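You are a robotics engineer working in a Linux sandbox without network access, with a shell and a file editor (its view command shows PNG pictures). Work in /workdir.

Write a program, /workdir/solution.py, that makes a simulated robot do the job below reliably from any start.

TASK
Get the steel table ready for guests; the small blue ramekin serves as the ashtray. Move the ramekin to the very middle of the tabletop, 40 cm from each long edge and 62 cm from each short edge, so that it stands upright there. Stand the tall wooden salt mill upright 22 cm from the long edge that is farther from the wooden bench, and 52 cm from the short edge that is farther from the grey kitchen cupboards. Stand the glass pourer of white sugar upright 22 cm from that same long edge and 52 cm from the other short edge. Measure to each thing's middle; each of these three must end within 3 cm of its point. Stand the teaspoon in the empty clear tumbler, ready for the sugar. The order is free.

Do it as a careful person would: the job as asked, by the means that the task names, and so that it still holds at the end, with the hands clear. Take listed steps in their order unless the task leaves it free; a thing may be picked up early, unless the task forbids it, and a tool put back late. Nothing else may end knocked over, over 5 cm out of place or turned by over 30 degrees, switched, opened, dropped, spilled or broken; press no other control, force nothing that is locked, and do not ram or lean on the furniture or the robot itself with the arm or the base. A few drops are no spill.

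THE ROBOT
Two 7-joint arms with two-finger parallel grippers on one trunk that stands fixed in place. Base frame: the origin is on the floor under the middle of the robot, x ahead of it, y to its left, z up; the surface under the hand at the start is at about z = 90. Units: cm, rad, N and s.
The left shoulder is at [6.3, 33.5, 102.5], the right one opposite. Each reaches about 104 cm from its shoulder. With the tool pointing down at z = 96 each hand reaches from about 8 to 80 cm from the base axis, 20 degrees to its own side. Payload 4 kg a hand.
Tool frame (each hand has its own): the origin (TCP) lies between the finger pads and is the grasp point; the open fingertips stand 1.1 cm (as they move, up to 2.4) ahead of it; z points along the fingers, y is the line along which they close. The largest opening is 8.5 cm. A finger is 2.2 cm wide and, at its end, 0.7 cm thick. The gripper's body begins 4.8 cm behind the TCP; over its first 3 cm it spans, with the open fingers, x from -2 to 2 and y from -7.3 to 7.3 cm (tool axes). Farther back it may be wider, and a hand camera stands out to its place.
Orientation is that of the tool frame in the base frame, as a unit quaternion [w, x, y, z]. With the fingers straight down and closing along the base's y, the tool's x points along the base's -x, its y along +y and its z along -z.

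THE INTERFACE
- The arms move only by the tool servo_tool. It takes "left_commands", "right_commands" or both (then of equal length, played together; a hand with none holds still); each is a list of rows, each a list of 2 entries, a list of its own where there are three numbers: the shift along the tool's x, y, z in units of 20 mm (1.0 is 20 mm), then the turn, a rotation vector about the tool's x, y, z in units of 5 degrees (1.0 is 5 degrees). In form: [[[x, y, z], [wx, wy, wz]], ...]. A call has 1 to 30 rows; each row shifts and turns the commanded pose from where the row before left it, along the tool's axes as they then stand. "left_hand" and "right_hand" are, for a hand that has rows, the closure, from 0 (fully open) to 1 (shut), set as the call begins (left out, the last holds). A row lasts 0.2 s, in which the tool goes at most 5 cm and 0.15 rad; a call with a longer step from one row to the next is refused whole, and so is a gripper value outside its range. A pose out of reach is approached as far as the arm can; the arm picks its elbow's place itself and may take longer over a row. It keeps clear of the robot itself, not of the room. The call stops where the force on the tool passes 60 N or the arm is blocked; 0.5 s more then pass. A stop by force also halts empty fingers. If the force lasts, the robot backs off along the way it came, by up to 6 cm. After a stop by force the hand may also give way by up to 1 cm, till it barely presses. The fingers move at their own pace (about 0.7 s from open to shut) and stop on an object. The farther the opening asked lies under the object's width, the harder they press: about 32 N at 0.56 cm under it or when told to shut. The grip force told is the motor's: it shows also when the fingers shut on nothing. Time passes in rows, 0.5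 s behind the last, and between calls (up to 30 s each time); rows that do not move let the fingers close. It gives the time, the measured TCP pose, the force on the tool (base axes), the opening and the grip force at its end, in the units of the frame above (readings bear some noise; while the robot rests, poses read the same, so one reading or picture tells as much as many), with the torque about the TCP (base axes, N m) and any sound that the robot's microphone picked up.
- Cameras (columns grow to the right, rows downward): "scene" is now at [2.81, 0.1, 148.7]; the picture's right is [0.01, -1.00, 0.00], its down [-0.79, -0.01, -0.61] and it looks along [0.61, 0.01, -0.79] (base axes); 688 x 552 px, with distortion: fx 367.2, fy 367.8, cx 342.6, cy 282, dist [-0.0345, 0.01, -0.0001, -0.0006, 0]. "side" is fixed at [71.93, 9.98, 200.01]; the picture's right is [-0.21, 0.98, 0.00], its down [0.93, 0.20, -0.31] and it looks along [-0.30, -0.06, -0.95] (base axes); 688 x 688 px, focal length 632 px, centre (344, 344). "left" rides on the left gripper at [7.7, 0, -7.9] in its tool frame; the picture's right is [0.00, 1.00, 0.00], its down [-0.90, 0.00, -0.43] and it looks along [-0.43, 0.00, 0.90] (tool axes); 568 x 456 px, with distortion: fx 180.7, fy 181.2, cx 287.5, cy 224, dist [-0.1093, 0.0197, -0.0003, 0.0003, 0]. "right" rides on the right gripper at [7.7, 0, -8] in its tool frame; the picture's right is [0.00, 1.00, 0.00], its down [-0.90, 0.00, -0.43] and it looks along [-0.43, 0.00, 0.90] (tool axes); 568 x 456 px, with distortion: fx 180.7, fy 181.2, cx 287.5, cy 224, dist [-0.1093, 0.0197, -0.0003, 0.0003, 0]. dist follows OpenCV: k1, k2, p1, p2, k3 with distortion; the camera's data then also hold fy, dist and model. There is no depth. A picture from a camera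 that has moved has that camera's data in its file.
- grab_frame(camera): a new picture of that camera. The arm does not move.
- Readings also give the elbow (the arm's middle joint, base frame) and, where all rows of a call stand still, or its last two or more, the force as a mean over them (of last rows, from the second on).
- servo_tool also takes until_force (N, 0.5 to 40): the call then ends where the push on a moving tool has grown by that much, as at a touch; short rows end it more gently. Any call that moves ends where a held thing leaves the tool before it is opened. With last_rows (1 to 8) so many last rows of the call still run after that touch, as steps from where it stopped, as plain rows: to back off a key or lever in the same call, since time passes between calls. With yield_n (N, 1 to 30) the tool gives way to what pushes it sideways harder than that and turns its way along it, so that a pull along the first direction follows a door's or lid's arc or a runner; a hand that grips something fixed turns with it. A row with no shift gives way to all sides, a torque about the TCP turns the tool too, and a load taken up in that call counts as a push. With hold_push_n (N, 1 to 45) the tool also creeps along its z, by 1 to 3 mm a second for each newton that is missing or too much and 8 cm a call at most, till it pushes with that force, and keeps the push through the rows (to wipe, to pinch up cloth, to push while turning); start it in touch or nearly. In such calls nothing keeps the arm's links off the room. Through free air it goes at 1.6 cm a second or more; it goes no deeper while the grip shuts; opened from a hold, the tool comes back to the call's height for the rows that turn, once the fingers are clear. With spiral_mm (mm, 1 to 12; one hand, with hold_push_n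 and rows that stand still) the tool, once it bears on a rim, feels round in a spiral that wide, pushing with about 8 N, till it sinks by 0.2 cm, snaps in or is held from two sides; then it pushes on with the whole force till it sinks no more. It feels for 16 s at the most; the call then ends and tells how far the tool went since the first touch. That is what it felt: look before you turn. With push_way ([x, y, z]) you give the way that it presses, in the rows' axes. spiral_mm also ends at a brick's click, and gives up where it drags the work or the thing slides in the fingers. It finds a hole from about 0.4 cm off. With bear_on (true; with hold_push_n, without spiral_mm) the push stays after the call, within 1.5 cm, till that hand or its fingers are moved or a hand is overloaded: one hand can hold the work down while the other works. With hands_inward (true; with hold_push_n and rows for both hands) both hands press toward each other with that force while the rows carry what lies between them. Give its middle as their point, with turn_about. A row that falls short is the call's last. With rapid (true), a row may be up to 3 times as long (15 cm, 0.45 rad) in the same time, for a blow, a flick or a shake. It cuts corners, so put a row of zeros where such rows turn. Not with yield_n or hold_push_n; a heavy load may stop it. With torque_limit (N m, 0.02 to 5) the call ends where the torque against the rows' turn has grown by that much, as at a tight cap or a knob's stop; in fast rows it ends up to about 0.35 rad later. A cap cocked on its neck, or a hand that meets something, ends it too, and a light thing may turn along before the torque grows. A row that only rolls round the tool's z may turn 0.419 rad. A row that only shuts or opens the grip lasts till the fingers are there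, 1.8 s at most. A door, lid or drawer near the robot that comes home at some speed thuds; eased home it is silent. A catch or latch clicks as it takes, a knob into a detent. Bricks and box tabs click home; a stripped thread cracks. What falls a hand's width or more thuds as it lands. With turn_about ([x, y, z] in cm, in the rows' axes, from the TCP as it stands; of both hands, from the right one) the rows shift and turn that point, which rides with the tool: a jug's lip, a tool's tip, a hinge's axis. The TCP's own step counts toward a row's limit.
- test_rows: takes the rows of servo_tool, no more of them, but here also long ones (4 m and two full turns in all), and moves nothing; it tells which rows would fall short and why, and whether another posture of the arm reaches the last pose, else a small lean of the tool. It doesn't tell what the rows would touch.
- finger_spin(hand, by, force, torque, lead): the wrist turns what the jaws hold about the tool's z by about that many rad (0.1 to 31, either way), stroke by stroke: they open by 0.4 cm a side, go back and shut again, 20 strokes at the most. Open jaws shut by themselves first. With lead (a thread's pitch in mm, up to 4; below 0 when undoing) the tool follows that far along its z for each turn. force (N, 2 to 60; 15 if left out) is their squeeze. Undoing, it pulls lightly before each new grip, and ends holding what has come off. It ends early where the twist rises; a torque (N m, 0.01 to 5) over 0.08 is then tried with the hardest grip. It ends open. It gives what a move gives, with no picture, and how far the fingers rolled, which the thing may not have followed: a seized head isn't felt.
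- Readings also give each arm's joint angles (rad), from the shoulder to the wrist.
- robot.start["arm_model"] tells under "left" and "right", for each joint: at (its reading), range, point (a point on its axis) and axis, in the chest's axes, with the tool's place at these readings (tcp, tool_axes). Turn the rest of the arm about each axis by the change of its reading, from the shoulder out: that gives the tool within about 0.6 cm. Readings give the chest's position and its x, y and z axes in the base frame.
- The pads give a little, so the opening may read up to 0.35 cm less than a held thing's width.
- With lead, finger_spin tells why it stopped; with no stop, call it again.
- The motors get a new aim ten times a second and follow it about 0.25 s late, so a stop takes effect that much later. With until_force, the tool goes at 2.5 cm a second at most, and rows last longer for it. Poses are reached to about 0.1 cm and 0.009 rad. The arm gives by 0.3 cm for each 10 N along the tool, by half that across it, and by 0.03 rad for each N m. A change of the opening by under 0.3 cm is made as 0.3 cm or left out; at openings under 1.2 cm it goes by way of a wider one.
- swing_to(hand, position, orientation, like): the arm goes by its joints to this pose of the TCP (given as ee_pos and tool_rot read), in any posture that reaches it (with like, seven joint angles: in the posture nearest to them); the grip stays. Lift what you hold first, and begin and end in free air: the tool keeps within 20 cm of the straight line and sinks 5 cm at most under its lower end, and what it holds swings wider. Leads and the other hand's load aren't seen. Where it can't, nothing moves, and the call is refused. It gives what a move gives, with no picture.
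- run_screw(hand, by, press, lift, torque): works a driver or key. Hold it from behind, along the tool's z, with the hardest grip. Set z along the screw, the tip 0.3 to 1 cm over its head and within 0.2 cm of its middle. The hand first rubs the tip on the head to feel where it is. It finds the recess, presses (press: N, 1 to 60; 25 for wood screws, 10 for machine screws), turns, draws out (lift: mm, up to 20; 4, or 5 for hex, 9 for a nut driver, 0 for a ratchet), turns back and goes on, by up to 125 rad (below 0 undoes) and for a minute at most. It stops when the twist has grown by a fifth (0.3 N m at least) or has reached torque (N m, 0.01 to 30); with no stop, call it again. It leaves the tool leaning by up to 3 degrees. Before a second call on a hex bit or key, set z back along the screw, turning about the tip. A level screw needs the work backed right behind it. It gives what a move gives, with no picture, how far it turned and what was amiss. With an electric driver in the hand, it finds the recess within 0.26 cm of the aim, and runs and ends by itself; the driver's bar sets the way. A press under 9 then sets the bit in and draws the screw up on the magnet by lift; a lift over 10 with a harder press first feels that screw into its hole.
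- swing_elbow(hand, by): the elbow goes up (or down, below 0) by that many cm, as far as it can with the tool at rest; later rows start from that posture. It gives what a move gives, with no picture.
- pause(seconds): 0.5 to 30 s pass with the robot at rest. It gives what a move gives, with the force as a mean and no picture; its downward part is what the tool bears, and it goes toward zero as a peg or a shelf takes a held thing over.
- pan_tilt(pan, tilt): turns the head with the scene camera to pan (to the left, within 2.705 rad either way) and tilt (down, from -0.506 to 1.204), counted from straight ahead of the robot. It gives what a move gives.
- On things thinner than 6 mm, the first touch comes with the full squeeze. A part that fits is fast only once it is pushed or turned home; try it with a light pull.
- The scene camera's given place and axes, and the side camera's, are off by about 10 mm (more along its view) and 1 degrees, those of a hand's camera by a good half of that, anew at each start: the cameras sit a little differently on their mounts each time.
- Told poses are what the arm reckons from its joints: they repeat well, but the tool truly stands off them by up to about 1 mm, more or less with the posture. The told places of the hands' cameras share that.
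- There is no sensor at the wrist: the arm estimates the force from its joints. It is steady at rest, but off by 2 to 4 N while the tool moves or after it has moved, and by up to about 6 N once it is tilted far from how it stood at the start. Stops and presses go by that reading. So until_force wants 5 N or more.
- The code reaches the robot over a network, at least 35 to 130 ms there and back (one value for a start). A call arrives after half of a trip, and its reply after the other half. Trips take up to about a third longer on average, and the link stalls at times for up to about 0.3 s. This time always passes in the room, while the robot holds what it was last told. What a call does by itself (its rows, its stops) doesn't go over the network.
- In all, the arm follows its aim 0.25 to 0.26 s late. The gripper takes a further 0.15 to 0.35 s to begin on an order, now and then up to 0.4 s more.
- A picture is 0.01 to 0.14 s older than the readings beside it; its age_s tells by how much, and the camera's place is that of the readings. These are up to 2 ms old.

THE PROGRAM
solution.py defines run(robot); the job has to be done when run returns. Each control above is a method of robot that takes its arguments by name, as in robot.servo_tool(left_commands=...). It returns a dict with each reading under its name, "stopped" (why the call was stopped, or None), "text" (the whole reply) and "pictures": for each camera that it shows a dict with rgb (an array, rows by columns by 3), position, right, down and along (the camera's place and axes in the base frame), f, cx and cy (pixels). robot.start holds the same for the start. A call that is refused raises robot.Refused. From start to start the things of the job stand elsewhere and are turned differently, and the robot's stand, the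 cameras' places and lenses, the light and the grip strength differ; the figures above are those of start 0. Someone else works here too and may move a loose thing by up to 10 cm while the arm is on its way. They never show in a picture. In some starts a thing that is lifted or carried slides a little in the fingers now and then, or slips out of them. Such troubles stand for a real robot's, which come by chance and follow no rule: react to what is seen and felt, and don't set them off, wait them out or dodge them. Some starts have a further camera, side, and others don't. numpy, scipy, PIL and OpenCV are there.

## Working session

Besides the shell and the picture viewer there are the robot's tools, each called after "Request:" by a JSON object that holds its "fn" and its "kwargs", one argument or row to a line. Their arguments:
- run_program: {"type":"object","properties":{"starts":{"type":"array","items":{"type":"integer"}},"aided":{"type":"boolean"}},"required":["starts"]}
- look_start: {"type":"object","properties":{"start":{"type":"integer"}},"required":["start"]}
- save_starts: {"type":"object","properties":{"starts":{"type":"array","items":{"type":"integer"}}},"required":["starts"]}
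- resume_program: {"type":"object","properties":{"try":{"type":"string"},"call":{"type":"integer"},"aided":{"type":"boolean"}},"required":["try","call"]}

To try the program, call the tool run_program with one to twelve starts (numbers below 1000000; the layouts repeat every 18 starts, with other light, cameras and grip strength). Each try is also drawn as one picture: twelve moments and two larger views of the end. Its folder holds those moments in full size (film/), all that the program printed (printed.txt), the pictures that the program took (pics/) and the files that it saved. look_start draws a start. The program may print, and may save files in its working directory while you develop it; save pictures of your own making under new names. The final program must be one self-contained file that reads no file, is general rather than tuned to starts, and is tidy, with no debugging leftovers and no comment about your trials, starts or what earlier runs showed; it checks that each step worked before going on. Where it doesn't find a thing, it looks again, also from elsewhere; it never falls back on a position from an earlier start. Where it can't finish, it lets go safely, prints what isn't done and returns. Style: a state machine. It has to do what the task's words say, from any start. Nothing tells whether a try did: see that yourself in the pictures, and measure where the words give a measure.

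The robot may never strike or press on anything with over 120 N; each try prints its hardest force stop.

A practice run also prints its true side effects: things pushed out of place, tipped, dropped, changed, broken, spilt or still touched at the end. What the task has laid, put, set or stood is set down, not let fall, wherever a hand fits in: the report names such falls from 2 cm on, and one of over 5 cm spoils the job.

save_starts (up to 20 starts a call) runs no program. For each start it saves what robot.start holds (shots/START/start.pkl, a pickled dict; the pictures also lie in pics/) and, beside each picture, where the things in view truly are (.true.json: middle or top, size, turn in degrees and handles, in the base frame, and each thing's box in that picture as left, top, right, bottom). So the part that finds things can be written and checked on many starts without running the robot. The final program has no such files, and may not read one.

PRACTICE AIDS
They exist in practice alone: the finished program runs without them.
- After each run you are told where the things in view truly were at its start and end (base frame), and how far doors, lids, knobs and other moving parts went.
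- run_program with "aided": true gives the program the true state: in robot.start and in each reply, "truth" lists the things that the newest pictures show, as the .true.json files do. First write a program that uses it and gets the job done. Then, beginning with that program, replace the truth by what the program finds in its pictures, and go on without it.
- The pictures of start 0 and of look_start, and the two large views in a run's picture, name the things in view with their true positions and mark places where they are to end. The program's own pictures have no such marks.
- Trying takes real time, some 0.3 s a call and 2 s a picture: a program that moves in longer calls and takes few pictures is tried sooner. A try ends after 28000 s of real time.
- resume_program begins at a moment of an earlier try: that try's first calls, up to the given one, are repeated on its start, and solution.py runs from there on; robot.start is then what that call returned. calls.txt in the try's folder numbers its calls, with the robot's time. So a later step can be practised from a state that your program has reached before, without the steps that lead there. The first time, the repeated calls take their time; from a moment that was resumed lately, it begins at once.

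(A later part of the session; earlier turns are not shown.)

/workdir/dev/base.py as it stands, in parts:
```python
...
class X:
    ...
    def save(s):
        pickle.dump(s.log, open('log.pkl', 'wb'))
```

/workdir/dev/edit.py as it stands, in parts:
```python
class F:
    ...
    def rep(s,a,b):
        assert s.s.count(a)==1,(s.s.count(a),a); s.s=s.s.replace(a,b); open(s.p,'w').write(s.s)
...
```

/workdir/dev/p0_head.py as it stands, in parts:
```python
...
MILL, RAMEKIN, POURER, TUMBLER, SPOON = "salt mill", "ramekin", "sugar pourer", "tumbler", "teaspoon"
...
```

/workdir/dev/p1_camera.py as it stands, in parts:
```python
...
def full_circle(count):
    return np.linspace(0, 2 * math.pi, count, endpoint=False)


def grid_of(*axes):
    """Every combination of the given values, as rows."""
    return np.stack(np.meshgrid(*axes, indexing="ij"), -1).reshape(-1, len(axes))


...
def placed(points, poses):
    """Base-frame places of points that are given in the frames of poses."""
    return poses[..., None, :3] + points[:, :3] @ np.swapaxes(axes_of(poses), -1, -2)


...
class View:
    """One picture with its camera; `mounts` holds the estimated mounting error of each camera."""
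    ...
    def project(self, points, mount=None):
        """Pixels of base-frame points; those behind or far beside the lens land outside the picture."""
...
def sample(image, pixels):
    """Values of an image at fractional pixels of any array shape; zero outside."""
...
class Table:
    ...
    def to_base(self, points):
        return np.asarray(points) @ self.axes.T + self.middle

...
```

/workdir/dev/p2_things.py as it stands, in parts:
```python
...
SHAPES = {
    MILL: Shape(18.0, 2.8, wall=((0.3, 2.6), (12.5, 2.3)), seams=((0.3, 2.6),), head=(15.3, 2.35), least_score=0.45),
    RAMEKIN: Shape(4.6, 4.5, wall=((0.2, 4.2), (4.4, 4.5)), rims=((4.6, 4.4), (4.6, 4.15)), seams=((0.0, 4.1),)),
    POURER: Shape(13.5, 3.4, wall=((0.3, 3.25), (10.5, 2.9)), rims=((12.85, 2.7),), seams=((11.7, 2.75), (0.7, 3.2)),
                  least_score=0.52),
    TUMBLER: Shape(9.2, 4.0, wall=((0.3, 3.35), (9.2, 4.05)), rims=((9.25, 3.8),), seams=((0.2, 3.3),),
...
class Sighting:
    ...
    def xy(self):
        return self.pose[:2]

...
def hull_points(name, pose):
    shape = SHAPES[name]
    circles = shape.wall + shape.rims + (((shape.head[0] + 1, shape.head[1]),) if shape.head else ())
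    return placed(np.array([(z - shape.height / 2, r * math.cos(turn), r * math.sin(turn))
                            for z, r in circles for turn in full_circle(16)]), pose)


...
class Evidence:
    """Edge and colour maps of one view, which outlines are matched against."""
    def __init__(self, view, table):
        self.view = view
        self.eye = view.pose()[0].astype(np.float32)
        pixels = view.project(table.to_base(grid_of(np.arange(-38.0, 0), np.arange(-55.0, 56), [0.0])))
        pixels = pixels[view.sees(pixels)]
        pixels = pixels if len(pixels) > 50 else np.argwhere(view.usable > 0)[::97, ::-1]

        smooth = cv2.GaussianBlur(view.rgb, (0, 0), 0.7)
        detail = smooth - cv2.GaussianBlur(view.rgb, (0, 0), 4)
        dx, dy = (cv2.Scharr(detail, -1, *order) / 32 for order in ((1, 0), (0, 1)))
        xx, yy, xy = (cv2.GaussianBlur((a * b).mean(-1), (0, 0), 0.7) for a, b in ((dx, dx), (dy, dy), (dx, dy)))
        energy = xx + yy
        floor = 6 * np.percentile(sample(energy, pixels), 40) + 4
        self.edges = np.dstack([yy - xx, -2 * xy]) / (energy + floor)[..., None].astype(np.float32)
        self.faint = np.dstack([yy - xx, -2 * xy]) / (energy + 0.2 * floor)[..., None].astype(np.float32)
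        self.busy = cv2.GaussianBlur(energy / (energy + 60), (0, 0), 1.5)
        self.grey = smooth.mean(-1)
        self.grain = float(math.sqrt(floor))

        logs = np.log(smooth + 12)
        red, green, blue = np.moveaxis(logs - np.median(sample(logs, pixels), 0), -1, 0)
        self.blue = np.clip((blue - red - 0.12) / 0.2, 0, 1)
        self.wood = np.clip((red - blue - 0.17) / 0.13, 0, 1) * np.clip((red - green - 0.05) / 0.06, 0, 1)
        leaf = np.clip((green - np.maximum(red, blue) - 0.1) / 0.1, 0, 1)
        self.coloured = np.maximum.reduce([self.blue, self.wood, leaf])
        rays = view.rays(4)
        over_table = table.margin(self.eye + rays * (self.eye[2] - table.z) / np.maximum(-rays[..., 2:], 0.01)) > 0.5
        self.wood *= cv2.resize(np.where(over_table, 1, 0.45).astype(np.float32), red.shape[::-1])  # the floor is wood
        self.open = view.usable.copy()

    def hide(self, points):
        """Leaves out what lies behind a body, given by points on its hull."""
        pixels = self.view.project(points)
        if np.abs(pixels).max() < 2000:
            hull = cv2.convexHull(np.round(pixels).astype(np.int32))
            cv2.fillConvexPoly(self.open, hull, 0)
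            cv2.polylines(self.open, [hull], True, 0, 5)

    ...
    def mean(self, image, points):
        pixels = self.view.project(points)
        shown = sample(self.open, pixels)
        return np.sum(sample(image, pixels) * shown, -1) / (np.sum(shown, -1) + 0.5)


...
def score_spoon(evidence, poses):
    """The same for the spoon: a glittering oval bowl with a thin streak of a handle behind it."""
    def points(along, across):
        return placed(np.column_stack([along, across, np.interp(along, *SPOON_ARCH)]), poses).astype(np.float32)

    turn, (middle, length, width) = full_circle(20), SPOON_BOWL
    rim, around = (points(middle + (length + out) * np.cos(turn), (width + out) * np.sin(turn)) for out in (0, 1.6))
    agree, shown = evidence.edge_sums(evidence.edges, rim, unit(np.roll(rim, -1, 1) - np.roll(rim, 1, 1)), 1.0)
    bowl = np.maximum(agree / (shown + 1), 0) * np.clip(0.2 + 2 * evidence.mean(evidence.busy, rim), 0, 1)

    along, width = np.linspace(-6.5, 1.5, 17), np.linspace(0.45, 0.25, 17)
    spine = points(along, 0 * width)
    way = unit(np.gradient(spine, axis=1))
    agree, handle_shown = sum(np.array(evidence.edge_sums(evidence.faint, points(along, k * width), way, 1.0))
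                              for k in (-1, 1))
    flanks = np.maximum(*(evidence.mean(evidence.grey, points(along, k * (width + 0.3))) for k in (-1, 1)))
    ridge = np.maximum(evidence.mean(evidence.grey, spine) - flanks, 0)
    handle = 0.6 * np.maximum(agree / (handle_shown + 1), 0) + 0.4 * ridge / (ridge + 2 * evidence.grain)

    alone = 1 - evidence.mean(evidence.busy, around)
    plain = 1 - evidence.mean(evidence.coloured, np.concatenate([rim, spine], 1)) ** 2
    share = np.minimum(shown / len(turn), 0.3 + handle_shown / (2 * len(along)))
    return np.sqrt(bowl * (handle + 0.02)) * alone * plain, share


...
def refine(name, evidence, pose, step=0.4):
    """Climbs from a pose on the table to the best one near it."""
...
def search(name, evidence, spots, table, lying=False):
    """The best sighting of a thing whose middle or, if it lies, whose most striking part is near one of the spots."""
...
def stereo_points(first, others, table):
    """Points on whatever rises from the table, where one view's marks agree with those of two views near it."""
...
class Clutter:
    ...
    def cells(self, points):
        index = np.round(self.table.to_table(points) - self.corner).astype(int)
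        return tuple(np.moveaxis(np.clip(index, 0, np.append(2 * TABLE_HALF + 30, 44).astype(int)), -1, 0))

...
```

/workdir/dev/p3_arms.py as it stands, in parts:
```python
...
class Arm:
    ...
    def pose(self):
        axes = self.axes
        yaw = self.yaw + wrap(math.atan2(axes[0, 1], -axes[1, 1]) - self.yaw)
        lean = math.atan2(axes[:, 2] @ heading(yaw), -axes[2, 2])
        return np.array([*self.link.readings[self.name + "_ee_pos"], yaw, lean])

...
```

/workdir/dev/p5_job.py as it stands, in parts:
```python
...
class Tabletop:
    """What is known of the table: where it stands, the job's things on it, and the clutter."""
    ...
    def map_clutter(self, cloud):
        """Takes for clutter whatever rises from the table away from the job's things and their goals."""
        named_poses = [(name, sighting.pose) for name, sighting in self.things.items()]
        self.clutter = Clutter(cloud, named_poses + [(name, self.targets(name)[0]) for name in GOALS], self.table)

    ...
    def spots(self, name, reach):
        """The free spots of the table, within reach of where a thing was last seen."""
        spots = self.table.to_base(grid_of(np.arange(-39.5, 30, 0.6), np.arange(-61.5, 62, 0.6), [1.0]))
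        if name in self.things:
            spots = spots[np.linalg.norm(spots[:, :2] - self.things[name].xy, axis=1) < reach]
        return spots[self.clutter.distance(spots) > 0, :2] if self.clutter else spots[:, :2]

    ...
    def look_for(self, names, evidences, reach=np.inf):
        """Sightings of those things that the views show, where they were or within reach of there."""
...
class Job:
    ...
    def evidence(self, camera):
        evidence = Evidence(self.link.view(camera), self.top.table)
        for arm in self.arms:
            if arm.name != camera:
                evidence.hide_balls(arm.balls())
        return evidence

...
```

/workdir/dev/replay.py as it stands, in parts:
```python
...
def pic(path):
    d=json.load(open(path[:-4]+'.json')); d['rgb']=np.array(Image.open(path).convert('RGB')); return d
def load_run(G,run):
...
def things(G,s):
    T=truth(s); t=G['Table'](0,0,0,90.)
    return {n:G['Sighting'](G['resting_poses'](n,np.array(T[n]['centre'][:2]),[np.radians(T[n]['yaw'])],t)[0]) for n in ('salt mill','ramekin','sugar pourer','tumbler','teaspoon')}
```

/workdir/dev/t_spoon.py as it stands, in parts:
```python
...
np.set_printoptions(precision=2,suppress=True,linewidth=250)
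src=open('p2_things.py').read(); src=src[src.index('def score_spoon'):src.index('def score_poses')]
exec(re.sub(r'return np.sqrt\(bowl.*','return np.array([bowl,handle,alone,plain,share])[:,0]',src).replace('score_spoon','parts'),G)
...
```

```bash
cd /workdir/dev; cat replay.py data.py edit.py; cat t_clut.py | head -30; ls ../runs/018_start104/pics | head -12; cat ../runs/018_start104/pics/018_scene.json
```

```text
from data import *; import json
from PIL import Image
ALL=('p0_head','p1_camera','p2_things','p3_arms','p4_plan','p5_job')
def pic(path):
    d=json.load(open(path[:-4]+'.json')); d['rgb']=np.array(Image.open(path).convert('RGB')); return d
def load_run(G,run):
    fs=[f for f in sorted(glob.glob(f'/workdir/runs/{run}/pics/*.png')) if 'side' not in f and not f.endswith('000_scene.png')]
    c=f'/workdir/runs/{run}/cal.pkl'
    mounts={c:np.zeros(6) for c in ('left','right','scene')}
    V=[G['View'](f.split('_')[-1][:-4],pic(f),mounts) for f in fs[:11]]
    if os.path.exists(c): tv,m=pickle.load(open(c,'rb')); mounts.update(m); return fs,V,G['Table'](*tv),mounts
    t,ok=G['fit_table'](V,G['guess_table'](V[10]),mounts)
    pickle.dump(([*t.middle[:2],t.yaw,t.z],mounts),open(c,'wb'))
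    return fs,V,t,mounts
def things(G,s):
    T=truth(s); t=G['Table'](0,0,0,90.)
    return {n:G['Sighting'](G['resting_poses'](n,np.array(T[n]['centre'][:2]),[np.radians(T[n]['yaw'])],t)[0]) for n in ('salt mill','ramekin','sugar pourer','tumbler','teaspoon')}
import pickle, glob, os, sys, numpy as np
def lib(parts=('p0_head','p1_camera','p2_things')):
    g={'__name__':'__main__'}
    for p in parts:
        f=f'/workdir/dev/{p}.py'
        if os.path.exists(f): exec(compile(open(f).read(),f,'exec'),g)
    return g
def truth(s):
    import json
    T={}
    for f in glob.glob(f'/workdir/shots/{s%18}/pics/*.true.json'):
        for t in json.load(open(f))['things']: T[t['name']]=t
    return T
STARTS=[19,20,21,23,25,26,29,32,33,34]
def log(s): return pickle.load(open(f'/workdir/runs/004_start{s}/log.pkl','rb'))
class F:
    def __init__(s,p): s.p='/workdir/dev/'+p; s.s=open(s.p).read()
    def rep(s,a,b):
        assert s.s.count(a)==1,(s.s.count(a),a); s.s=s.s.replace(a,b); open(s.p,'w').write(s.s)
    def between(s,a,b,new):
        i=s.s.index(a); j=s.s.index(b,i); s.s=s.s[:i]+new+s.s[j:]; open(s.p,'w').write(s.s)
from replay import *; import time
G=lib(ALL); globals().update({k:v for k,v in G.items() if k!="__name__"})
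ims=[]
for run in sys.argv[1:]:
    fs,V,t,mounts=load_run(G,run); t0=time.time()
    cloud=np.concatenate([stereo_points(V[4+k],[V[6+k],V[8+k]],t) for k in (0,1)]); dt=time.time()-t0
    H=Clutter(cloud,things(G,int(run.split('start')[1])),t).heights
    im=cv2.applyColorMap((H*10).astype(np.uint8),cv2.COLORMAP_TURBO)[::-1,::-1,::-1].copy()
    im=cv2.resize(im,None,fx=2,fy=2,interpolation=0)
    cv2.circle(im,(155-41,111-7),24,(255,255,255)); cv2.circle(im,(155,111),9,(255,255,255)); cv2.rectangle(im,(31,31),(279,191),(255,255,255))
    ims.append(im); print(len(cloud),round(dt,1),end='; ')
while len(ims)%4 and len(ims)>4: ims.append(0*ims[0])
Image.fromarray(np.vstack([np.hstack(ims[i:i+4]) for i in range(0,len(ims),4)])).save('/tmp/a.png')
000_left.json
000_left.png
000_right.json
000_right.png
000_scene.json
000_scene.png
000_side.json
000_side.png
002_left.json
002_left.png
003_right.json
003_right.png
{"position": [2.88, -0.01, 148.8], "right": [-0.0009, -1.0, 0.0], "down": [-0.7838, 0.0007, -0.621], "along": [0.621, -0.0005, -0.7838], "f": 332.9, "cx": 342.6, "cy": 282.0, "fy": 333.4, "dist": [-0.0345, 0.01, -0.0001, -0.0006, 0], "model": "radial", "age_s": 0.094}
```

```bash
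cd /workdir/dev; cat > t_104.py <<'E'
from t_plan import *
run=sys.argv[1]; s=int(run.split('start')[1])
fs,V,t,mounts=load_run(G,run)
cloud=np.concatenate([stereo_points(V[4+k],[V[6+k],V[8+k]],t) for k in (0,1)])
pickle.dump(([*t.middle[:2],t.yaw,t.z],cloud),open(f'cloud{s}.pkl','wb'))
print('table',t.middle,t.yaw)
top=Tabletop(t,{})
for f in sys.argv[2:]:
    e=Evidence(View('scene',pic(f'/workdir/runs/{run}/pics/{f}_scene.png'),mounts),t)
    top.things=top.look_for(top.wanted,[e])
    print(f,{n:(v.pose,round(v.score,2)) for n,v in top.things.items()})
    if top.clutter is None: top.map_clutter(cloud)
H=top.clutter.heights
im=cv2.applyColorMap((H*10).astype(np.uint8),cv2.COLORMAP_TURBO)[::-1,::-1,::-1].copy()
im=cv2.resize(im,None,fx=5,fy=5,interpolation=0)
for n,v in top.things.items():
    i,j,_=top.clutter.cells(v.pose[:3]); cv2.circle(im,(int((154-j)*5+2),int((110-i)*5+2)),int(SHAPES[n].radius*5),(255,255,255))
Image.fromarray(im).save('/tmp/a.png')
pickle.dump({n:v.pose for n,v in top.things.items()},open('/tmp/things.pkl','wb'))
E
python3 t_104.py 018_start104 018 066 097 141
```

```text
table [70.1  0.3 89.9] -0.0003286043688206431
018 {'salt mill': (array([52.1, -9.2, 98.9,  0. ,  1.6]), 0.71), 'ramekin': (array([36.4, 26.1, 92.2,  0. ,  1.6]), 0.76), 'sugar pourer': (array([53.3, 22.3, 96.7,  0. ,  1.6]), 0.71), 'tumbler': (array([ 52.5, -48.5,  94.5,   0. ,   1.6]), 0.65), 'teaspoon': (array([88.7, 45.1, 90.6,  0.8,  0. ]), 0.45)}
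066 {'salt mill': (array([52. , -9.1, 98.9,  0. ,  1.6]), 0.73), 'sugar pourer': (array([53.3, 22.3, 96.7,  0. ,  1.6]), 0.7), 'tumbler': (array([ 52.5, -48.5,  94.5,   0. ,   1.6]), 0.65), 'ramekin': (array([70.5,  1. , 92.2,  0. ,  1.6]), 0.67), 'teaspoon': (array([88.8, 45.2, 90.6,  0.8,  0. ]), 0.45)}
097 {'ramekin': (array([70.5,  1. , 92.2,  0. ,  1.6]), 0.67), 'sugar pourer': (array([53.3, 22.2, 96.7,  0. ,  1.6]), 0.69), 'tumbler': (array([ 52.4, -48.4,  94.5,   0. ,   1.6]), 0.63), 'salt mill': (array([52. , 10.1, 98.9,  0. ,  1.6]), 0.77), 'teaspoon': (array([88.7, 45.1, 90.6,  0.8,  0. ]), 0.45)}
141 {'salt mill': (array([52. , 10.1, 98.9,  0. ,  1.6]), 0.77), 'ramekin': (array([70.4,  1. , 92.2,  0. ,  1.6]), 0.67), 'tumbler': (array([ 52.4, -48.4,  94.5,   0. ,   1.6]), 0.65), 'sugar pourer': (array([51.5, -9.4, 96.7,  0. ,  1.6]), 0.71), 'teaspoon': (array([88.8, 45.2, 90.6,  0.8,  0. ]), 0.45)}
```

View /tmp/a.png

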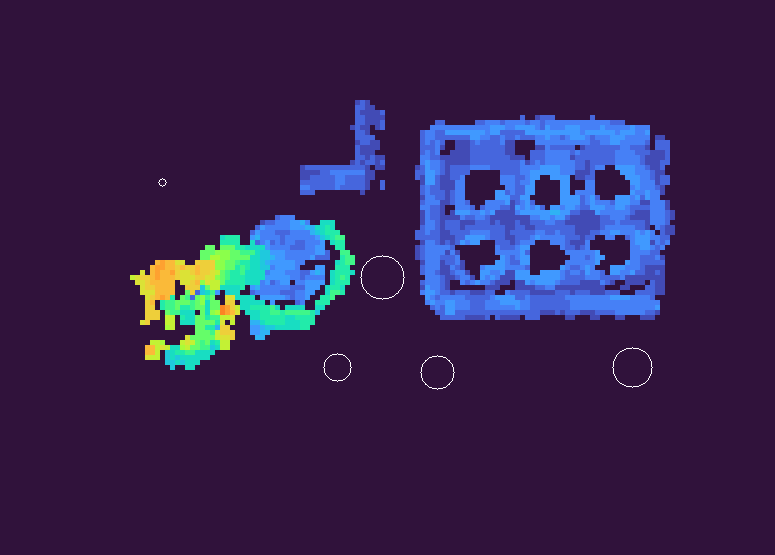

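```bash
cd /workdir/dev; cat > t_104b.py <<'E'
from t_plan import *
run=sys.argv[1]; s=int(run.split('start')[1])
fs,V,t,mounts=load_run(G,run)
v=View('scene',pic(f'/workdir/runs/{run}/pics/018_scene.png'),mounts); e=Evidence(v,t)
tr=things(G,s)[SPOON].pose; fa=pickle.load(open('/tmp/things.pkl','rb'))[SPOON]
print('true',refine(SPOON,e,tr).score,'false',refine(SPOON,e,fa).score)
for k,w in enumerate(V):
    ee=Evidence(w,t); print(k,w.camera,round(refine(SPOON,ee,tr).score,2),round(refine(SPOON,ee,fa).score,2))
ims=[]
for p in (tr,fa):
    px=v.project(hull_points(SPOON,p)); c=px.mean(0).astype(int)
    im=v.rgb[c[1]-40:c[1]+40,c[0]-40:c[0]+40].astype(np.uint8); im=cv2.resize(im,None,fx=6,fy=6,interpolation=2)
    for q in v.project(placed(np.array([[-7.,0,0],[7,0,0]]),p)): cv2.circle(im,tuple(((q-c+40.5)*6).astype(int)),4,(255,0,0))
    ims.append(im)
Image.fromarray(np.hstack(ims)).save('/tmp/a.png')
E
python3 t_104b.py 018_start104; grep -n "def choose" -A28 p5_job.py; grep -n "def survey" -A28 p5_job.py
```

```text
true 0.43958303332328796 false 0.4545610249042511
0 left 0.46 0.0
1 right 0.5 0.0
2 left 0.52 0.12
3 right 0.0 0.0
4 left 0.0 0.01
5 right 0.0 0.01
6 left 0.0 0.01
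7 right 0.0 0.01
8 left 0.0 0.01
9 right 0.43 0.01
10 scene 0.45 0.45
309:    def choose(self):
310-        """Picks the next move; a thing that can't get to its goal from where it is goes to a freer spot first."""
311-        top = self.top
312-        if top.clutter is None:
313-            top.map_clutter(self.cloud)
314-        movable = [name for name, tries in self.tries.items() if tries < MOST_TRIES and name in top.things]
315-        waiting = [name for name in movable if not top.is_done(name) and len(top.targets(name))]
316-        roomy, tight = self.planner(0.6), self.planner(-0.4)
317-        self.plan = first_followed(itertools.chain(
318-            roomy.proposals(waiting, movable), tight.proposals(waiting, movable),
319-            (plan for name in waiting for plan in tight.plans(name, top.handier_targets(name)))))
320-        if self.plan is None:
321-            return State.FINISH if self.surveyed else State.SURVEY
322-        self.tries[self.plan.name] += 1
323-        self.reroutes, self.firm, self.likeness, self.surveyed = 0, True, None, False
324-        debug(self, self.plan)
325-        return State.APPROACH
326-
327-    def approach(self):
328-        """Brings the open hand over the thing, with a look round before it sinks."""
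329-        plan, arm = self.plan, self.plan.arm
330-        self.park([other for other in self.arms if other is not arm])
331-        if arm.move(plan.approach.pop(0)):
332-            return State.SURVEY
333-        if not plan.approach:
334-            return State.AIM
335-        if len(plan.approach) == 1 and self.disturbed([self.evidence(arm.name), self.evidence("scene")], SHAPES):
336-            return State.CHOOSE
337-        return State.APPROACH
287:    def survey(self):
288-        """Takes the hands out of the way and looks the whole table over."""
289-        self.park(self.arms)
290-        top, self.surveyed = self.top, True
291-        top.last_spots.update({name: sighting.xy for name, sighting in top.things.items()})
292-        top.things = {name: sighting for name, sighting in top.look_for(top.wanted, [self.evidence("scene")]).items()
293-                      if np.linalg.norm(sighting.xy - self.refuted.get(name, np.inf)) > 2}
294-        self.lookouts = [top.last_spots[name] for name in top.missing if name in top.last_spots]
295-        self.lookouts += [top.table.to_base([*spot, 0])[:2] for spot in LOOKOUTS]
296-        return State.LOOK_AGAIN if top.missing else State.CHOOSE
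297-
298-    def look_again(self):
299-        """Looks for what is missing with a hand's camera, from over one spot after another."""
300-        top, evidence = self.top, self.look_down_on(self.lookouts.pop(0))
301-        for name in top.things.keys() - {TUMBLER}:
302-            evidence.hide(hull_points(name, top.things[name].pose))
303-        top.things.update(top.look_for(top.missing, [evidence]))
304-        if top.missing and self.lookouts:
305-            return State.LOOK_AGAIN
306-        self.park(self.arms)
307-        return State.CHOOSE
308-
309-    def choose(self):
310-        """Picks the next move; a thing that can't get to its goal from where it is goes to a freer spot first."""
311-        top = self.top
312-        if top.clutter is None:
313-            top.map_clutter(self.cloud)
314-        movable = [name for name, tries in self.tries.items() if tries < MOST_TRIES and name in top.things]
315-        waiting = [name for name in movable if not top.is_done(name) and len(top.targets(name))]
```

View /tmp/a.png

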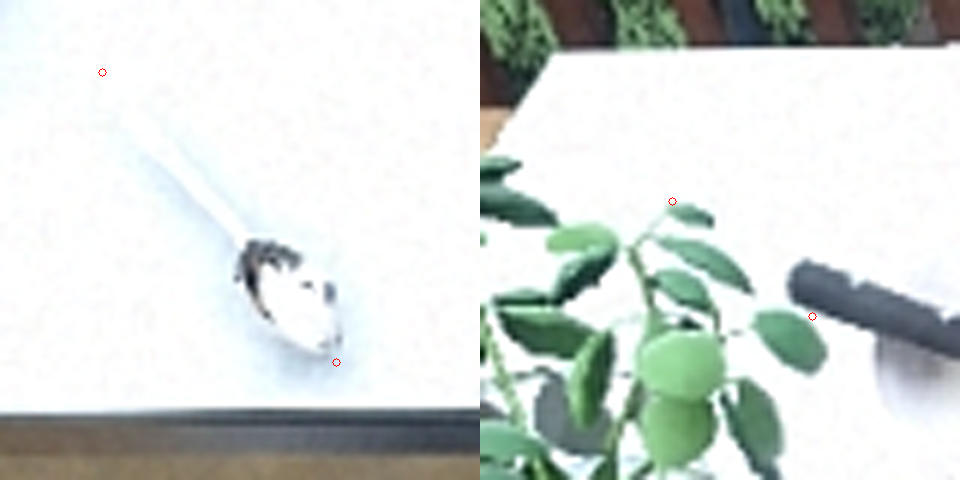

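```bash
cd /workdir/dev
cat > t_margin.py <<'E'
from t_plan import *
names=sys.argv[3].split(',') if len(sys.argv)>3 else list(SHAPES)
runs=[r.split('/')[-1] for r in sorted(glob.glob('/workdir/runs/0*_start*')) if r.split('/')[-1][:3] in ('007','009','010','015','017','018')]
for run in runs[int(sys.argv[1])::int(sys.argv[2])]:
    s=int(run.split('start')[1])
    fs,V,t,mounts=load_run(G,run)
    v=View('scene',pic([f for f in fs if 'scene' in f][1]),mounts); e=Evidence(v,t)
    T=things(G,s); top=Tabletop(t,{}); out=[]
    for n in SHAPES:
        tr=refine(n,e,T[n].pose)
        if n in names:
            sp=top.spots(n,np.inf); sp=sp[np.linalg.norm(sp-T[n].xy,axis=1)>(9 if n==SPOON else 4)]
            fa=search(n,e,sp,t); out.append(f"{n[:3]} {tr.score:.2f}/{fa.score:.2f}@{fa.xy[0]-t.middle[0]:.0f},{fa.xy[1]-t.middle[1]:.0f}")
        if n!=TUMBLER: e.hide(hull_points(n,tr.pose))
    px=v.project(t.to_base(grid_of(np.arange(-38.0,0),np.arange(-30.0,30),[0.0])))
    print(run,'sat%.2f'%(sample(v.rgb.min(-1),px)>245).mean(),' | '.join(out),flush=True)
E
export OMP_NUM_THREADS=1 OPENBLAS_NUM_THREADS=1
(timeout 570 python3 t_margin.py 0 2 > /tmp/m0.txt 2>&1 & timeout 570 python3 t_margin.py 1 2 > /tmp/m1.txt 2>&1; wait); sort /tmp/m0.txt /tmp/m1.txt
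```

```text
007_start36 sat0.00 sal 0.76/0.41@-10,-26 | ram 0.75/0.38@-20,0 | sug 0.82/0.35@-25,51 | tum 0.86/0.38@-28,56 | tea 0.62/0.47@18,44
007_start37 sat0.00 sal 0.72/0.64@-20,-14 | ram 0.82/0.30@-13,-38 | sug 0.72/0.31@-21,-33 | tum 0.78/0.34@-19,54 | tea 0.53/0.46@17,46
007_start38 sat0.00 sal 0.76/0.76@-17,-14 | ram 0.64/0.64@-16,6 | sug 0.62/0.26@-13,45 | tum 0.61/0.29@10,-56 | tea 0.50/0.36@21,45
007_start39 sat0.00 sal 0.75/0.45@-12,-10 | ram 0.81/0.81@-16,11 | sug 0.75/0.31@-38,-53 | tum 0.64/0.32@13,-55 | tea 0.57/0.38@20,43
007_start40 sat0.00 sal 0.80/0.46@-7,-8 | ram 0.76/0.32@-24,16 | sug 0.78/0.36@-19,-43 | tum 0.68/0.36@-33,55 | tea 0.60/0.45@19,46
007_start41 sat0.00 sal 0.85/0.48@-28,-34 | ram 0.79/0.28@-33,36 | sug 0.68/0.35@-20,18 | tum 0.59/0.32@15,-12 | tea 0.66/0.41@20,46
007_start42 sat0.00 sal 0.80/0.80@-34,-32 | ram 0.80/0.23@-8,-46 | sug 0.66/0.35@-16,-40 | tum 0.61/0.38@-38,55 | tea 0.70/0.42@19,45
007_start43 sat0.00 sal 0.75/0.75@-21,-18 | ram 0.73/0.30@-33,-32 | sug 0.71/0.28@-37,-26 | tum 0.78/0.31@18,-55 | tea 0.61/0.45@17,43
007_start44 sat0.00 sal 0.77/0.45@-37,-24 | ram 0.66/0.32@-28,-39 | sug 0.71/0.27@-34,-35 | tum 0.82/0.31@-14,36 | tea 0.61/0.41@18,46
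007_start45 sat0.00 sal 0.79/0.44@-10,-12 | ram 0.76/0.29@-26,-44 | sug 0.75/0.31@-19,45 | tum 0.77/0.34@-37,-56 | tea 0.62/0.41@19,43
007_start46 sat0.00 sal 0.88/0.87@-37,-9 | ram 0.80/0.80@-19,18 | sug 0.67/0.30@-27,36 | tum 0.65/0.33@14,-11 | tea 0.61/0.39@19,45
007_start47 sat0.00 sal 0.83/0.70@-28,-12 | ram 0.75/0.30@-27,-44 | sug 0.81/0.29@-32,-36 | tum 0.79/0.38@-38,56 | tea 0.53/0.46@17,43
009_start48 sat0.58 sal 0.83/0.46@-22,-5 | ram 0.76/0.30@-35,29 | sug 0.71/0.31@-25,19 | tum 0.71/0.42@-38,56 | tea 0.45/0.44@19,45
009_start49 sat0.00 sal 0.86/0.44@-37,-27 | ram 0.76/0.25@-18,-58 | sug 0.80/0.30@13,-12 | tum 0.69/0.35@-38,54 | tea 0.65/0.45@19,46
009_start50 sat0.00 sal 0.74/0.44@-12,-11 | ram 0.75/0.75@-34,26 | sug 0.77/0.32@-6,26 | tum 0.68/0.30@-0,-56 | tea 0.61/0.45@19,44
009_start51 sat0.00 sal 0.76/0.75@-31,-33 | ram 0.76/0.36@-36,35 | sug 0.69/0.27@-24,-31 | tum 0.67/0.30@-6,21 | tea 0.55/0.39@20,43
009_start52 sat0.00 sal 0.82/0.82@-35,-34 | ram 0.81/0.81@-16,10 | sug 0.78/0.34@-27,-30 | tum 0.80/0.31@16,-12 | tea 0.59/0.43@19,45
009_start53 sat0.00 sal 0.79/0.79@-17,-11 | ram 0.68/0.50@-34,26 | sug 0.62/0.32@-20,18 | tum 0.49/0.30@-4,-56 | tea 0.54/0.38@20,45
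009_start54 sat0.00 sal 0.75/0.41@-11,-25 | ram 0.66/0.31@-33,-37 | sug 0.75/0.32@-35,40 | tum 0.80/0.29@-5,20 | tea 0.55/0.42@19,44
009_start55 sat0.01 sal 0.69/0.44@-22,-14 | ram 0.81/0.29@-13,-38 | sug 0.65/0.29@-21,-33 | tum 0.76/0.34@-29,55 | tea 0.52/0.40@18,46
009_start56 sat0.00 sal 0.79/0.80@-16,-14 | ram 0.70/0.32@-19,5 | sug 0.70/0.31@-26,-50 | tum 0.69/0.34@14,-11 | tea 0.54/0.39@21,45
009_start57 sat0.00 sal 0.82/0.82@-16,-9 | ram 0.81/0.81@-16,11 | sug 0.77/0.34@-38,-52 | tum 0.75/0.31@-37,-56 | tea 0.57/0.38@20,43
009_start58 sat0.00 sal 0.78/0.78@-13,-8 | ram 0.75/0.75@-21,17 | sug 0.76/0.32@14,-12 | tum 0.61/0.31@-14,36 | tea 0.58/0.43@19,46
009_start59 sat0.00 sal 0.80/0.80@-32,-31 | ram 0.79/0.38@-32,35 | sug 0.69/0.31@-7,25 | tum 0.64/0.41@-39,55 | tea 0.62/0.40@21,47
010_start60 sat0.00 sal 0.80/0.80@-34,-32 | ram 0.73/0.23@-9,-45 | sug 0.68/0.32@-24,18 | tum 0.61/0.34@-32,56 | tea 0.68/0.42@19,45
010_start61 sat0.00 sal 0.81/0.81@-21,-18 | ram 0.86/0.33@-33,-32 | sug 0.77/0.34@-37,-28 | tum 0.88/0.34@-38,56 | tea 0.69/0.48@18,43
010_start62 sat0.31 sal 0.85/0.85@-35,-26 | ram 0.76/0.77@-24,20 | sug 0.75/0.33@-33,-34 | tum 0.86/0.35@-25,55 | tea 0.66/0.44@18,46
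010_start63 sat0.00 sal 0.75/0.54@-19,-9 | ram 0.69/0.29@-26,-43 | sug 0.72/0.29@-18,45 | tum 0.75/0.31@13,-56 | tea 0.62/0.44@19,43
010_start64 sat0.00 sal 0.88/0.39@-33,-10 | ram 0.80/0.24@-13,-50 | sug 0.72/0.29@13,-12 | tum 0.64/0.31@17,-13 | tea 0.66/0.42@19,45
010_start65 sat0.00 sal 0.84/0.84@-27,-13 | ram 0.69/0.31@-27,-44 | sug 0.81/0.29@19,7 | tum 0.81/0.38@-30,56 | tea 0.55/0.47@17,43
010_start66 sat0.00 sal 0.79/0.79@-26,-5 | ram 0.75/0.75@-33,30 | sug 0.68/0.31@22,7 | tum 0.74/0.28@18,-44 | tea 0.49/0.44@-3,-47
010_start67 sat0.00 sal 0.83/0.44@-30,-31 | ram 0.74/0.26@-18,-57 | sug 0.81/0.27@13,-12 | tum 0.68/0.41@-38,55 | tea 0.62/0.42@19,46
010_start68 sat0.00 sal 0.70/0.41@-12,-10 | ram 0.70/0.25@-13,-54 | sug 0.69/0.28@-21,20 | tum 0.65/0.29@-38,56 | tea 0.56/0.43@19,45
010_start69 sat0.00 sal 0.78/0.78@-31,-34 | ram 0.81/0.33@-37,35 | sug 0.75/0.31@-23,20 | tum 0.72/0.34@-6,21 | tea 0.62/0.43@20,43
010_start70 sat0.00 sal 0.81/0.81@-35,-34 | ram 0.66/0.66@-16,11 | sug 0.73/0.32@-33,34 | tum 0.72/0.31@-1,-55 | tea 0.57/0.42@19,45
010_start71 sat0.00 sal 0.76/0.76@-18,-11 | ram 0.70/0.43@-34,26 | sug 0.64/0.34@-19,-46 | tum 0.54/0.33@-11,15 | tea 0.57/0.38@20,45
015_start72 sat0.00 sal 0.73/0.50@-17,-22 | ram 0.61/0.34@-20,0 | sug 0.72/0.31@-29,46 | tum 0.77/0.30@-1,-54 | tea 0.52/0.39@18,44
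015_start73 sat0.00 sal 0.65/0.50@-21,-14 | ram 0.75/0.26@-13,-38 | sug 0.65/0.28@-23,18 | tum 0.69/0.33@-6,19 | tea 0.49/0.41@18,46
015_start74 sat0.00 sal 0.78/0.36@-12,-15 | ram 0.65/0.33@-19,5 | sug 0.66/0.30@19,7 | tum 0.63/0.30@16,-13 | tea 0.53/0.40@20,44
015_start75 sat0.01 sal 0.79/0.79@-16,-9 | ram 0.85/0.85@-16,11 | sug 0.79/0.35@-39,-52 | tum 0.74/0.42@-37,-56 | tea 0.55/0.39@21,44
015_start76 sat0.00 sal 0.79/0.42@-7,-9 | ram 0.74/0.74@-21,16 | sug 0.74/0.33@-34,28 | tum 0.61/0.33@15,-12 | tea 0.55/0.41@20,46
015_start77 sat0.00 sal 0.82/0.46@-29,-33 | ram 0.80/0.24@-8,-22 | sug 0.70/0.33@-19,19 | tum 0.65/0.31@16,-13 | tea 0.63/0.39@20,46
015_start78 sat0.00 sal 0.81/0.81@-34,-32 | ram 0.76/0.23@-8,-46 | sug 0.67/0.30@-24,18 | tum 0.60/0.30@-6,21 | tea 0.66/0.42@19,45
015_start79 sat0.00 sal 0.81/0.81@-21,-18 | ram 0.86/0.86@-19,12 | sug 0.77/0.36@-38,-26 | tum 0.87/0.34@-35,-55 | tea 0.68/0.48@17,43
015_start80 sat0.00 sal 0.84/0.84@-35,-26 | ram 0.72/0.33@-28,-39 | sug 0.74/0.31@-34,-34 | tum 0.83/0.34@-14,36 | tea 0.62/0.46@17,46
015_start81 sat0.00 sal 0.78/0.78@-16,-10 | ram 0.77/0.30@-26,-44 | sug 0.72/0.29@-19,45 | tum 0.80/0.32@14,-55 | tea 0.63/0.43@18,43
015_start82 sat0.00 sal 0.88/0.41@-33,-10 | ram 0.84/0.84@-19,18 | sug 0.74/0.33@-27,36 | tum 0.67/0.37@-33,55 | tea 0.64/0.46@19,45
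015_start83 sat0.00 sal 0.79/0.79@-27,-13 | ram 0.63/0.29@-27,-44 | sug 0.77/0.25@-33,-37 | tum 0.75/0.29@16,-57 | tea 0.50/0.44@17,43
017_start84 sat0.00 sal 0.84/0.45@-22,-5 | ram 0.77/0.30@-19,-46 | sug 0.76/0.27@-25,19 | tum 0.77/0.42@-37,56 | tea 0.52/0.45@19,45
017_start85 sat0.00 sal 0.83/0.44@-37,-27 | ram 0.71/0.26@-19,-57 | sug 0.79/0.30@20,7 | tum 0.70/0.39@-38,54 | tea 0.66/0.41@20,47
017_start86 sat0.00 sal 0.76/0.44@-23,-9 | ram 0.77/0.46@-36,24 | sug 0.70/0.29@-21,20 | tum 0.68/0.32@-36,56 | tea 0.59/0.44@19,44
017_start87 sat0.00 sal 0.80/0.80@-31,-33 | ram 0.80/0.32@-36,35 | sug 0.73/0.36@-24,20 | tum 0.73/0.31@28,-6 | tea 0.59/0.41@20,44
017_start88 sat0.00 sal 0.79/0.79@-35,-34 | ram 0.84/0.84@-16,10 | sug 0.71/0.33@-33,34 | tum 0.79/0.33@-0,-56 | tea 0.56/0.43@19,44
017_start89 sat0.00 sal 0.78/0.54@-20,-11 | ram 0.76/0.28@-34,26 | sug 0.64/0.33@-20,18 | tum 0.55/0.35@-5,16 | tea 0.60/0.40@20,45
017_start90 sat0.00 sal 0.74/0.74@-15,-24 | ram 0.67/0.33@-33,-37 | sug 0.75/0.33@-35,39 | tum 0.86/0.37@-28,55 | tea 0.60/0.42@20,45
017_start91 sat0.00 sal 0.73/0.59@-21,-15 | ram 0.84/0.31@-13,-40 | sug 0.75/0.34@-21,-34 | tum 0.81/0.37@-14,36 | tea 0.54/0.43@18,46
017_start92 sat0.00 sal 0.75/0.75@-17,-14 | ram 0.66/0.32@-19,6 | sug 0.64/0.32@-26,-49 | tum 0.68/0.29@-39,56 | tea 0.52/0.38@20,45
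017_start93 sat0.00 sal 0.79/0.47@-11,-10 | ram 0.78/0.78@-16,12 | sug 0.80/0.32@-37,-53 | tum 0.73/0.32@13,-55 | tea 0.58/0.40@20,43
017_start94 sat0.00 sal 0.73/0.73@-13,-8 | ram 0.70/0.29@-23,16 | sug 0.69/0.28@-35,29 | tum 0.58/0.28@-15,36 | tea 0.50/0.41@19,46
017_start95 sat0.00 sal 0.77/0.44@-29,-33 | ram 0.74/0.27@-32,36 | sug 0.66/0.29@-20,19 | tum 0.60/0.33@-35,56 | tea 0.63/0.43@20,46
018_start100 sat0.00 sal 0.89/0.41@-34,-9 | ram 0.81/0.81@-19,18 | sug 0.76/0.30@-27,36 | tum 0.75/0.36@-33,55 | tea 0.65/0.41@19,45
018_start101 sat0.00 sal 0.83/0.46@-23,-15 | ram 0.76/0.30@-27,-44 | sug 0.80/0.29@19,7 | tum 0.78/0.32@-6,21 | tea 0.58/0.48@17,43
018_start102 sat0.00 sal 0.79/0.78@-26,-4 | ram 0.77/0.27@-19,-46 | sug 0.67/0.26@13,-12 | tum 0.71/0.33@-28,56 | tea 0.49/0.42@18,45
018_start103 sat0.00 sal 0.81/0.45@-29,-32 | ram 0.72/0.24@-18,-57 | sug 0.78/0.28@3,6 | tum 0.65/0.34@-28,55 | tea 0.66/0.46@19,46
018_start104 sat0.61 sal 0.71/0.71@-18,-9 | ram 0.75/0.41@-36,24 | sug 0.71/0.30@-24,-51 | tum 0.64/0.37@-37,55 | tea 0.44/0.45@19,45
018_start105 sat0.00 sal 0.71/0.71@-31,-34 | ram 0.70/0.25@-14,-37 | sug 0.72/0.29@-23,19 | tum 0.64/0.31@-37,-56 | tea 0.50/0.37@21,44
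018_start106 sat0.00 sal 0.78/0.51@-37,-32 | ram 0.78/0.78@-16,10 | sug 0.75/0.30@-27,-30 | tum 0.80/0.35@-1,-56 | tea 0.59/0.43@19,45
018_start107 sat0.00 sal 0.80/0.80@-17,-11 | ram 0.78/0.44@-34,26 | sug 0.66/0.34@-19,-47 | tum 0.58/0.31@-4,-56 | tea 0.56/0.43@20,45
018_start96 sat0.00 sal 0.79/0.49@-37,-30 | ram 0.72/0.21@-9,-45 | sug 0.67/0.29@-17,-39 | tum 0.56/0.37@-6,21 | tea 0.66/0.39@19,44
018_start97 sat0.00 sal 0.82/0.82@-21,-17 | ram 0.78/0.31@-33,-32 | sug 0.72/0.29@-37,-25 | tum 0.80/0.33@-35,-56 | tea 0.64/0.47@17,43
018_start98 sat0.00 sal 0.84/0.83@-35,-26 | ram 0.70/0.70@-24,20 | sug 0.76/0.37@-34,31 | tum 0.84/0.35@15,-12 | tea 0.64/0.42@17,46
018_start99 sat0.00 sal 0.76/0.44@-10,-12 | ram 0.75/0.30@-26,-44 | sug 0.72/0.34@-31,34 | tum 0.79/0.42@-38,56 | tea 0.62/0.42@19,43
```

```bash
cd /workdir/dev; mkdir -p v1; cp p*_*.py v1/; python3 - <<'E'
from edit import F
f=F('p2_things.py')
f.rep("""        leaf = np.clip((green - np.maximum(red, blue) - 0.1) / 0.1, 0, 1)
        self.coloured = np.maximum.reduce([self.blue, self.wood, leaf])""",
"""        self.leaf = np.clip((green - np.maximum(red, blue) - 0.1) / 0.1, 0, 1)
        self.coloured = np.maximum.reduce([self.blue, self.wood, self.leaf])""")
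f.rep("""    rim, around = (points(middle + (length + out) * np.cos(turn), (width + out) * np.sin(turn)) for out in (0, 1.6))
""","""    hollow, rim, around = (points(middle + (length + out) * np.cos(turn), (width + out) * np.sin(turn))
                           for out in (-0.8, 0, 1.6))
""")
f.rep("""    plain = 1 - evidence.mean(evidence.coloured, np.concatenate([rim, spine], 1)) ** 2
""","""    plain = 1 - evidence.mean(evidence.coloured, np.concatenate([rim, spine], 1)) ** 2
    plain *= 1 - evidence.mean(evidence.leaf, hollow) ** 2
""")
E
export OMP_NUM_THREADS=1 OPENBLAS_NUM_THREADS=1
(timeout 570 python3 t_margin.py 0 2 teaspoon > /tmp/n0.txt 2>&1 & timeout 570 python3 t_margin.py 1 2 teaspoon > /tmp/n1.txt 2>&1; wait); sort /tmp/n0.txt /tmp/n1.txt | sed 's/_start/:/; s/sat0.00 //; s/tea //' | paste - - - -
```

```text
007:36 0.62/0.47@18,44	007:37 0.53/0.46@17,46	007:38 0.50/0.36@21,45	007:39 0.57/0.38@20,43
007:40 0.60/0.45@19,46	007:41 0.66/0.41@20,46	007:42 0.70/0.42@19,45	007:43 0.61/0.45@17,43
007:44 0.61/0.41@18,46	007:45 0.62/0.41@19,43	007:46 0.61/0.39@19,45	007:47 0.53/0.46@17,43
009:48 sat0.58 0.45/0.44@19,45	009:49 0.65/0.45@19,46	009:50 0.61/0.45@19,44	009:51 0.55/0.39@20,43
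009:52 0.59/0.43@19,45	009:53 0.54/0.38@20,45	009:54 0.55/0.42@19,44	009:55 sat0.01 0.52/0.40@18,46
009:56 0.54/0.39@21,45	009:57 0.57/0.38@20,43	009:58 0.58/0.43@19,46	009:59 0.62/0.40@21,47
010:60 0.68/0.42@19,45	010:61 0.69/0.47@17,43	010:62 sat0.31 0.66/0.44@18,46	010:63 0.62/0.44@19,43
010:64 0.66/0.42@19,45	010:65 0.55/0.47@17,43	010:66 0.49/0.44@-3,-47	010:67 0.62/0.42@19,46
010:68 0.56/0.43@19,45	010:69 0.62/0.43@20,43	010:70 0.57/0.42@19,45	010:71 0.57/0.38@20,45
015:72 0.52/0.39@18,44	015:73 0.49/0.41@18,46	015:74 0.53/0.40@20,44	015:75 sat0.01 0.55/0.39@21,44
015:76 0.55/0.41@20,46	015:77 0.63/0.39@20,46	015:78 0.66/0.42@19,45	015:79 0.68/0.48@17,43
015:80 0.62/0.46@17,46	015:81 0.63/0.43@18,43	015:82 0.64/0.46@19,45	015:83 0.50/0.44@17,43
017:84 0.52/0.45@19,45	017:85 0.66/0.40@20,47	017:86 0.59/0.44@19,44	017:87 0.59/0.41@20,44
017:88 0.56/0.43@19,44	017:89 0.60/0.40@20,45	017:90 0.60/0.42@20,45	017:91 0.54/0.43@18,46
017:92 0.52/0.38@20,45	017:93 0.58/0.40@20,43	017:94 0.50/0.41@19,46	017:95 0.63/0.43@20,46
018:100 0.65/0.41@19,45	018:101 0.58/0.48@17,43	018:102 0.49/0.42@18,45	018:103 0.66/0.46@19,46
018:104 sat0.61 0.44/0.45@19,45	018:105 0.50/0.37@21,44	018:106 0.59/0.43@19,45	018:107 0.56/0.43@20,45
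018:96 0.66/0.39@19,44	018:97 0.64/0.47@17,43	018:98 0.64/0.42@17,46	018:99 0.62/0.42@19,43
```

```bash
cd /workdir/dev; cat > t_104c.py <<'E'
from t_plan import *
rows=[]
for run in sys.argv[1:]:
    s=int(run.split('start')[1])
    fs,V,t,mounts=load_run(G,run)
    v=View('scene',pic([f for f in fs if 'scene' in f][1]),mounts); e=Evidence(v,t)
    sp=Tabletop(t,{}).spots(SPOON,np.inf); sp=sp[np.linalg.norm(sp-things(G,s)[SPOON].xy,axis=1)>9]
    fa=search(SPOON,e,sp,t); p=fa.pose; print(run,p,fa.score)
    turn=full_circle(20); rim=placed(np.c_[4.8+2.25*np.cos(turn),1.4*np.sin(turn),0*turn-.3],p)
    px=v.project(hull_points(SPOON,p)); c=px.mean(0).astype(int); row=[]
    for img in (v.rgb,np.dstack([e.leaf*255]*3),np.dstack([e.coloured*255]*3)):
        im=cv2.resize(img[c[1]-25:c[1]+25,c[0]-25:c[0]+25].astype(np.uint8),None,fx=7,fy=7,interpolation=0)
        for q in np.vstack([v.project(rim),v.project(placed(np.c_[np.linspace(-7,2,9),np.zeros((9,2))],p))]): cv2.circle(im,tuple(((q-c+25.5)*7).astype(int)),2,(255,0,0))
        row.append(im)
    print('rgb in bowl',sample(v.rgb,v.project(rim.mean(0)[None])))
    rows.append(np.hstack(row))
Image.fromarray(np.vstack(rows)).save('/tmp/a.png')
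E
python3 t_104c.py 018_start104 018_start101 010_start66
```

```text
018_start104 [88.7 45.1 90.6  0.8  0. ] 0.4537895917892456
rgb in bowl [[106.7 152.9 135.8]]
018_start101 [82.  38.2 90.5  0.8  0. ] 0.4783831238746643
rgb in bowl [[ 76.3 104.7  95.3]]
010_start66 [ 67.4 -46.8  90.5   4.4   0. ] 0.4443216919898987
rgb in bowl [[36.7 38.2 45.2]]
```

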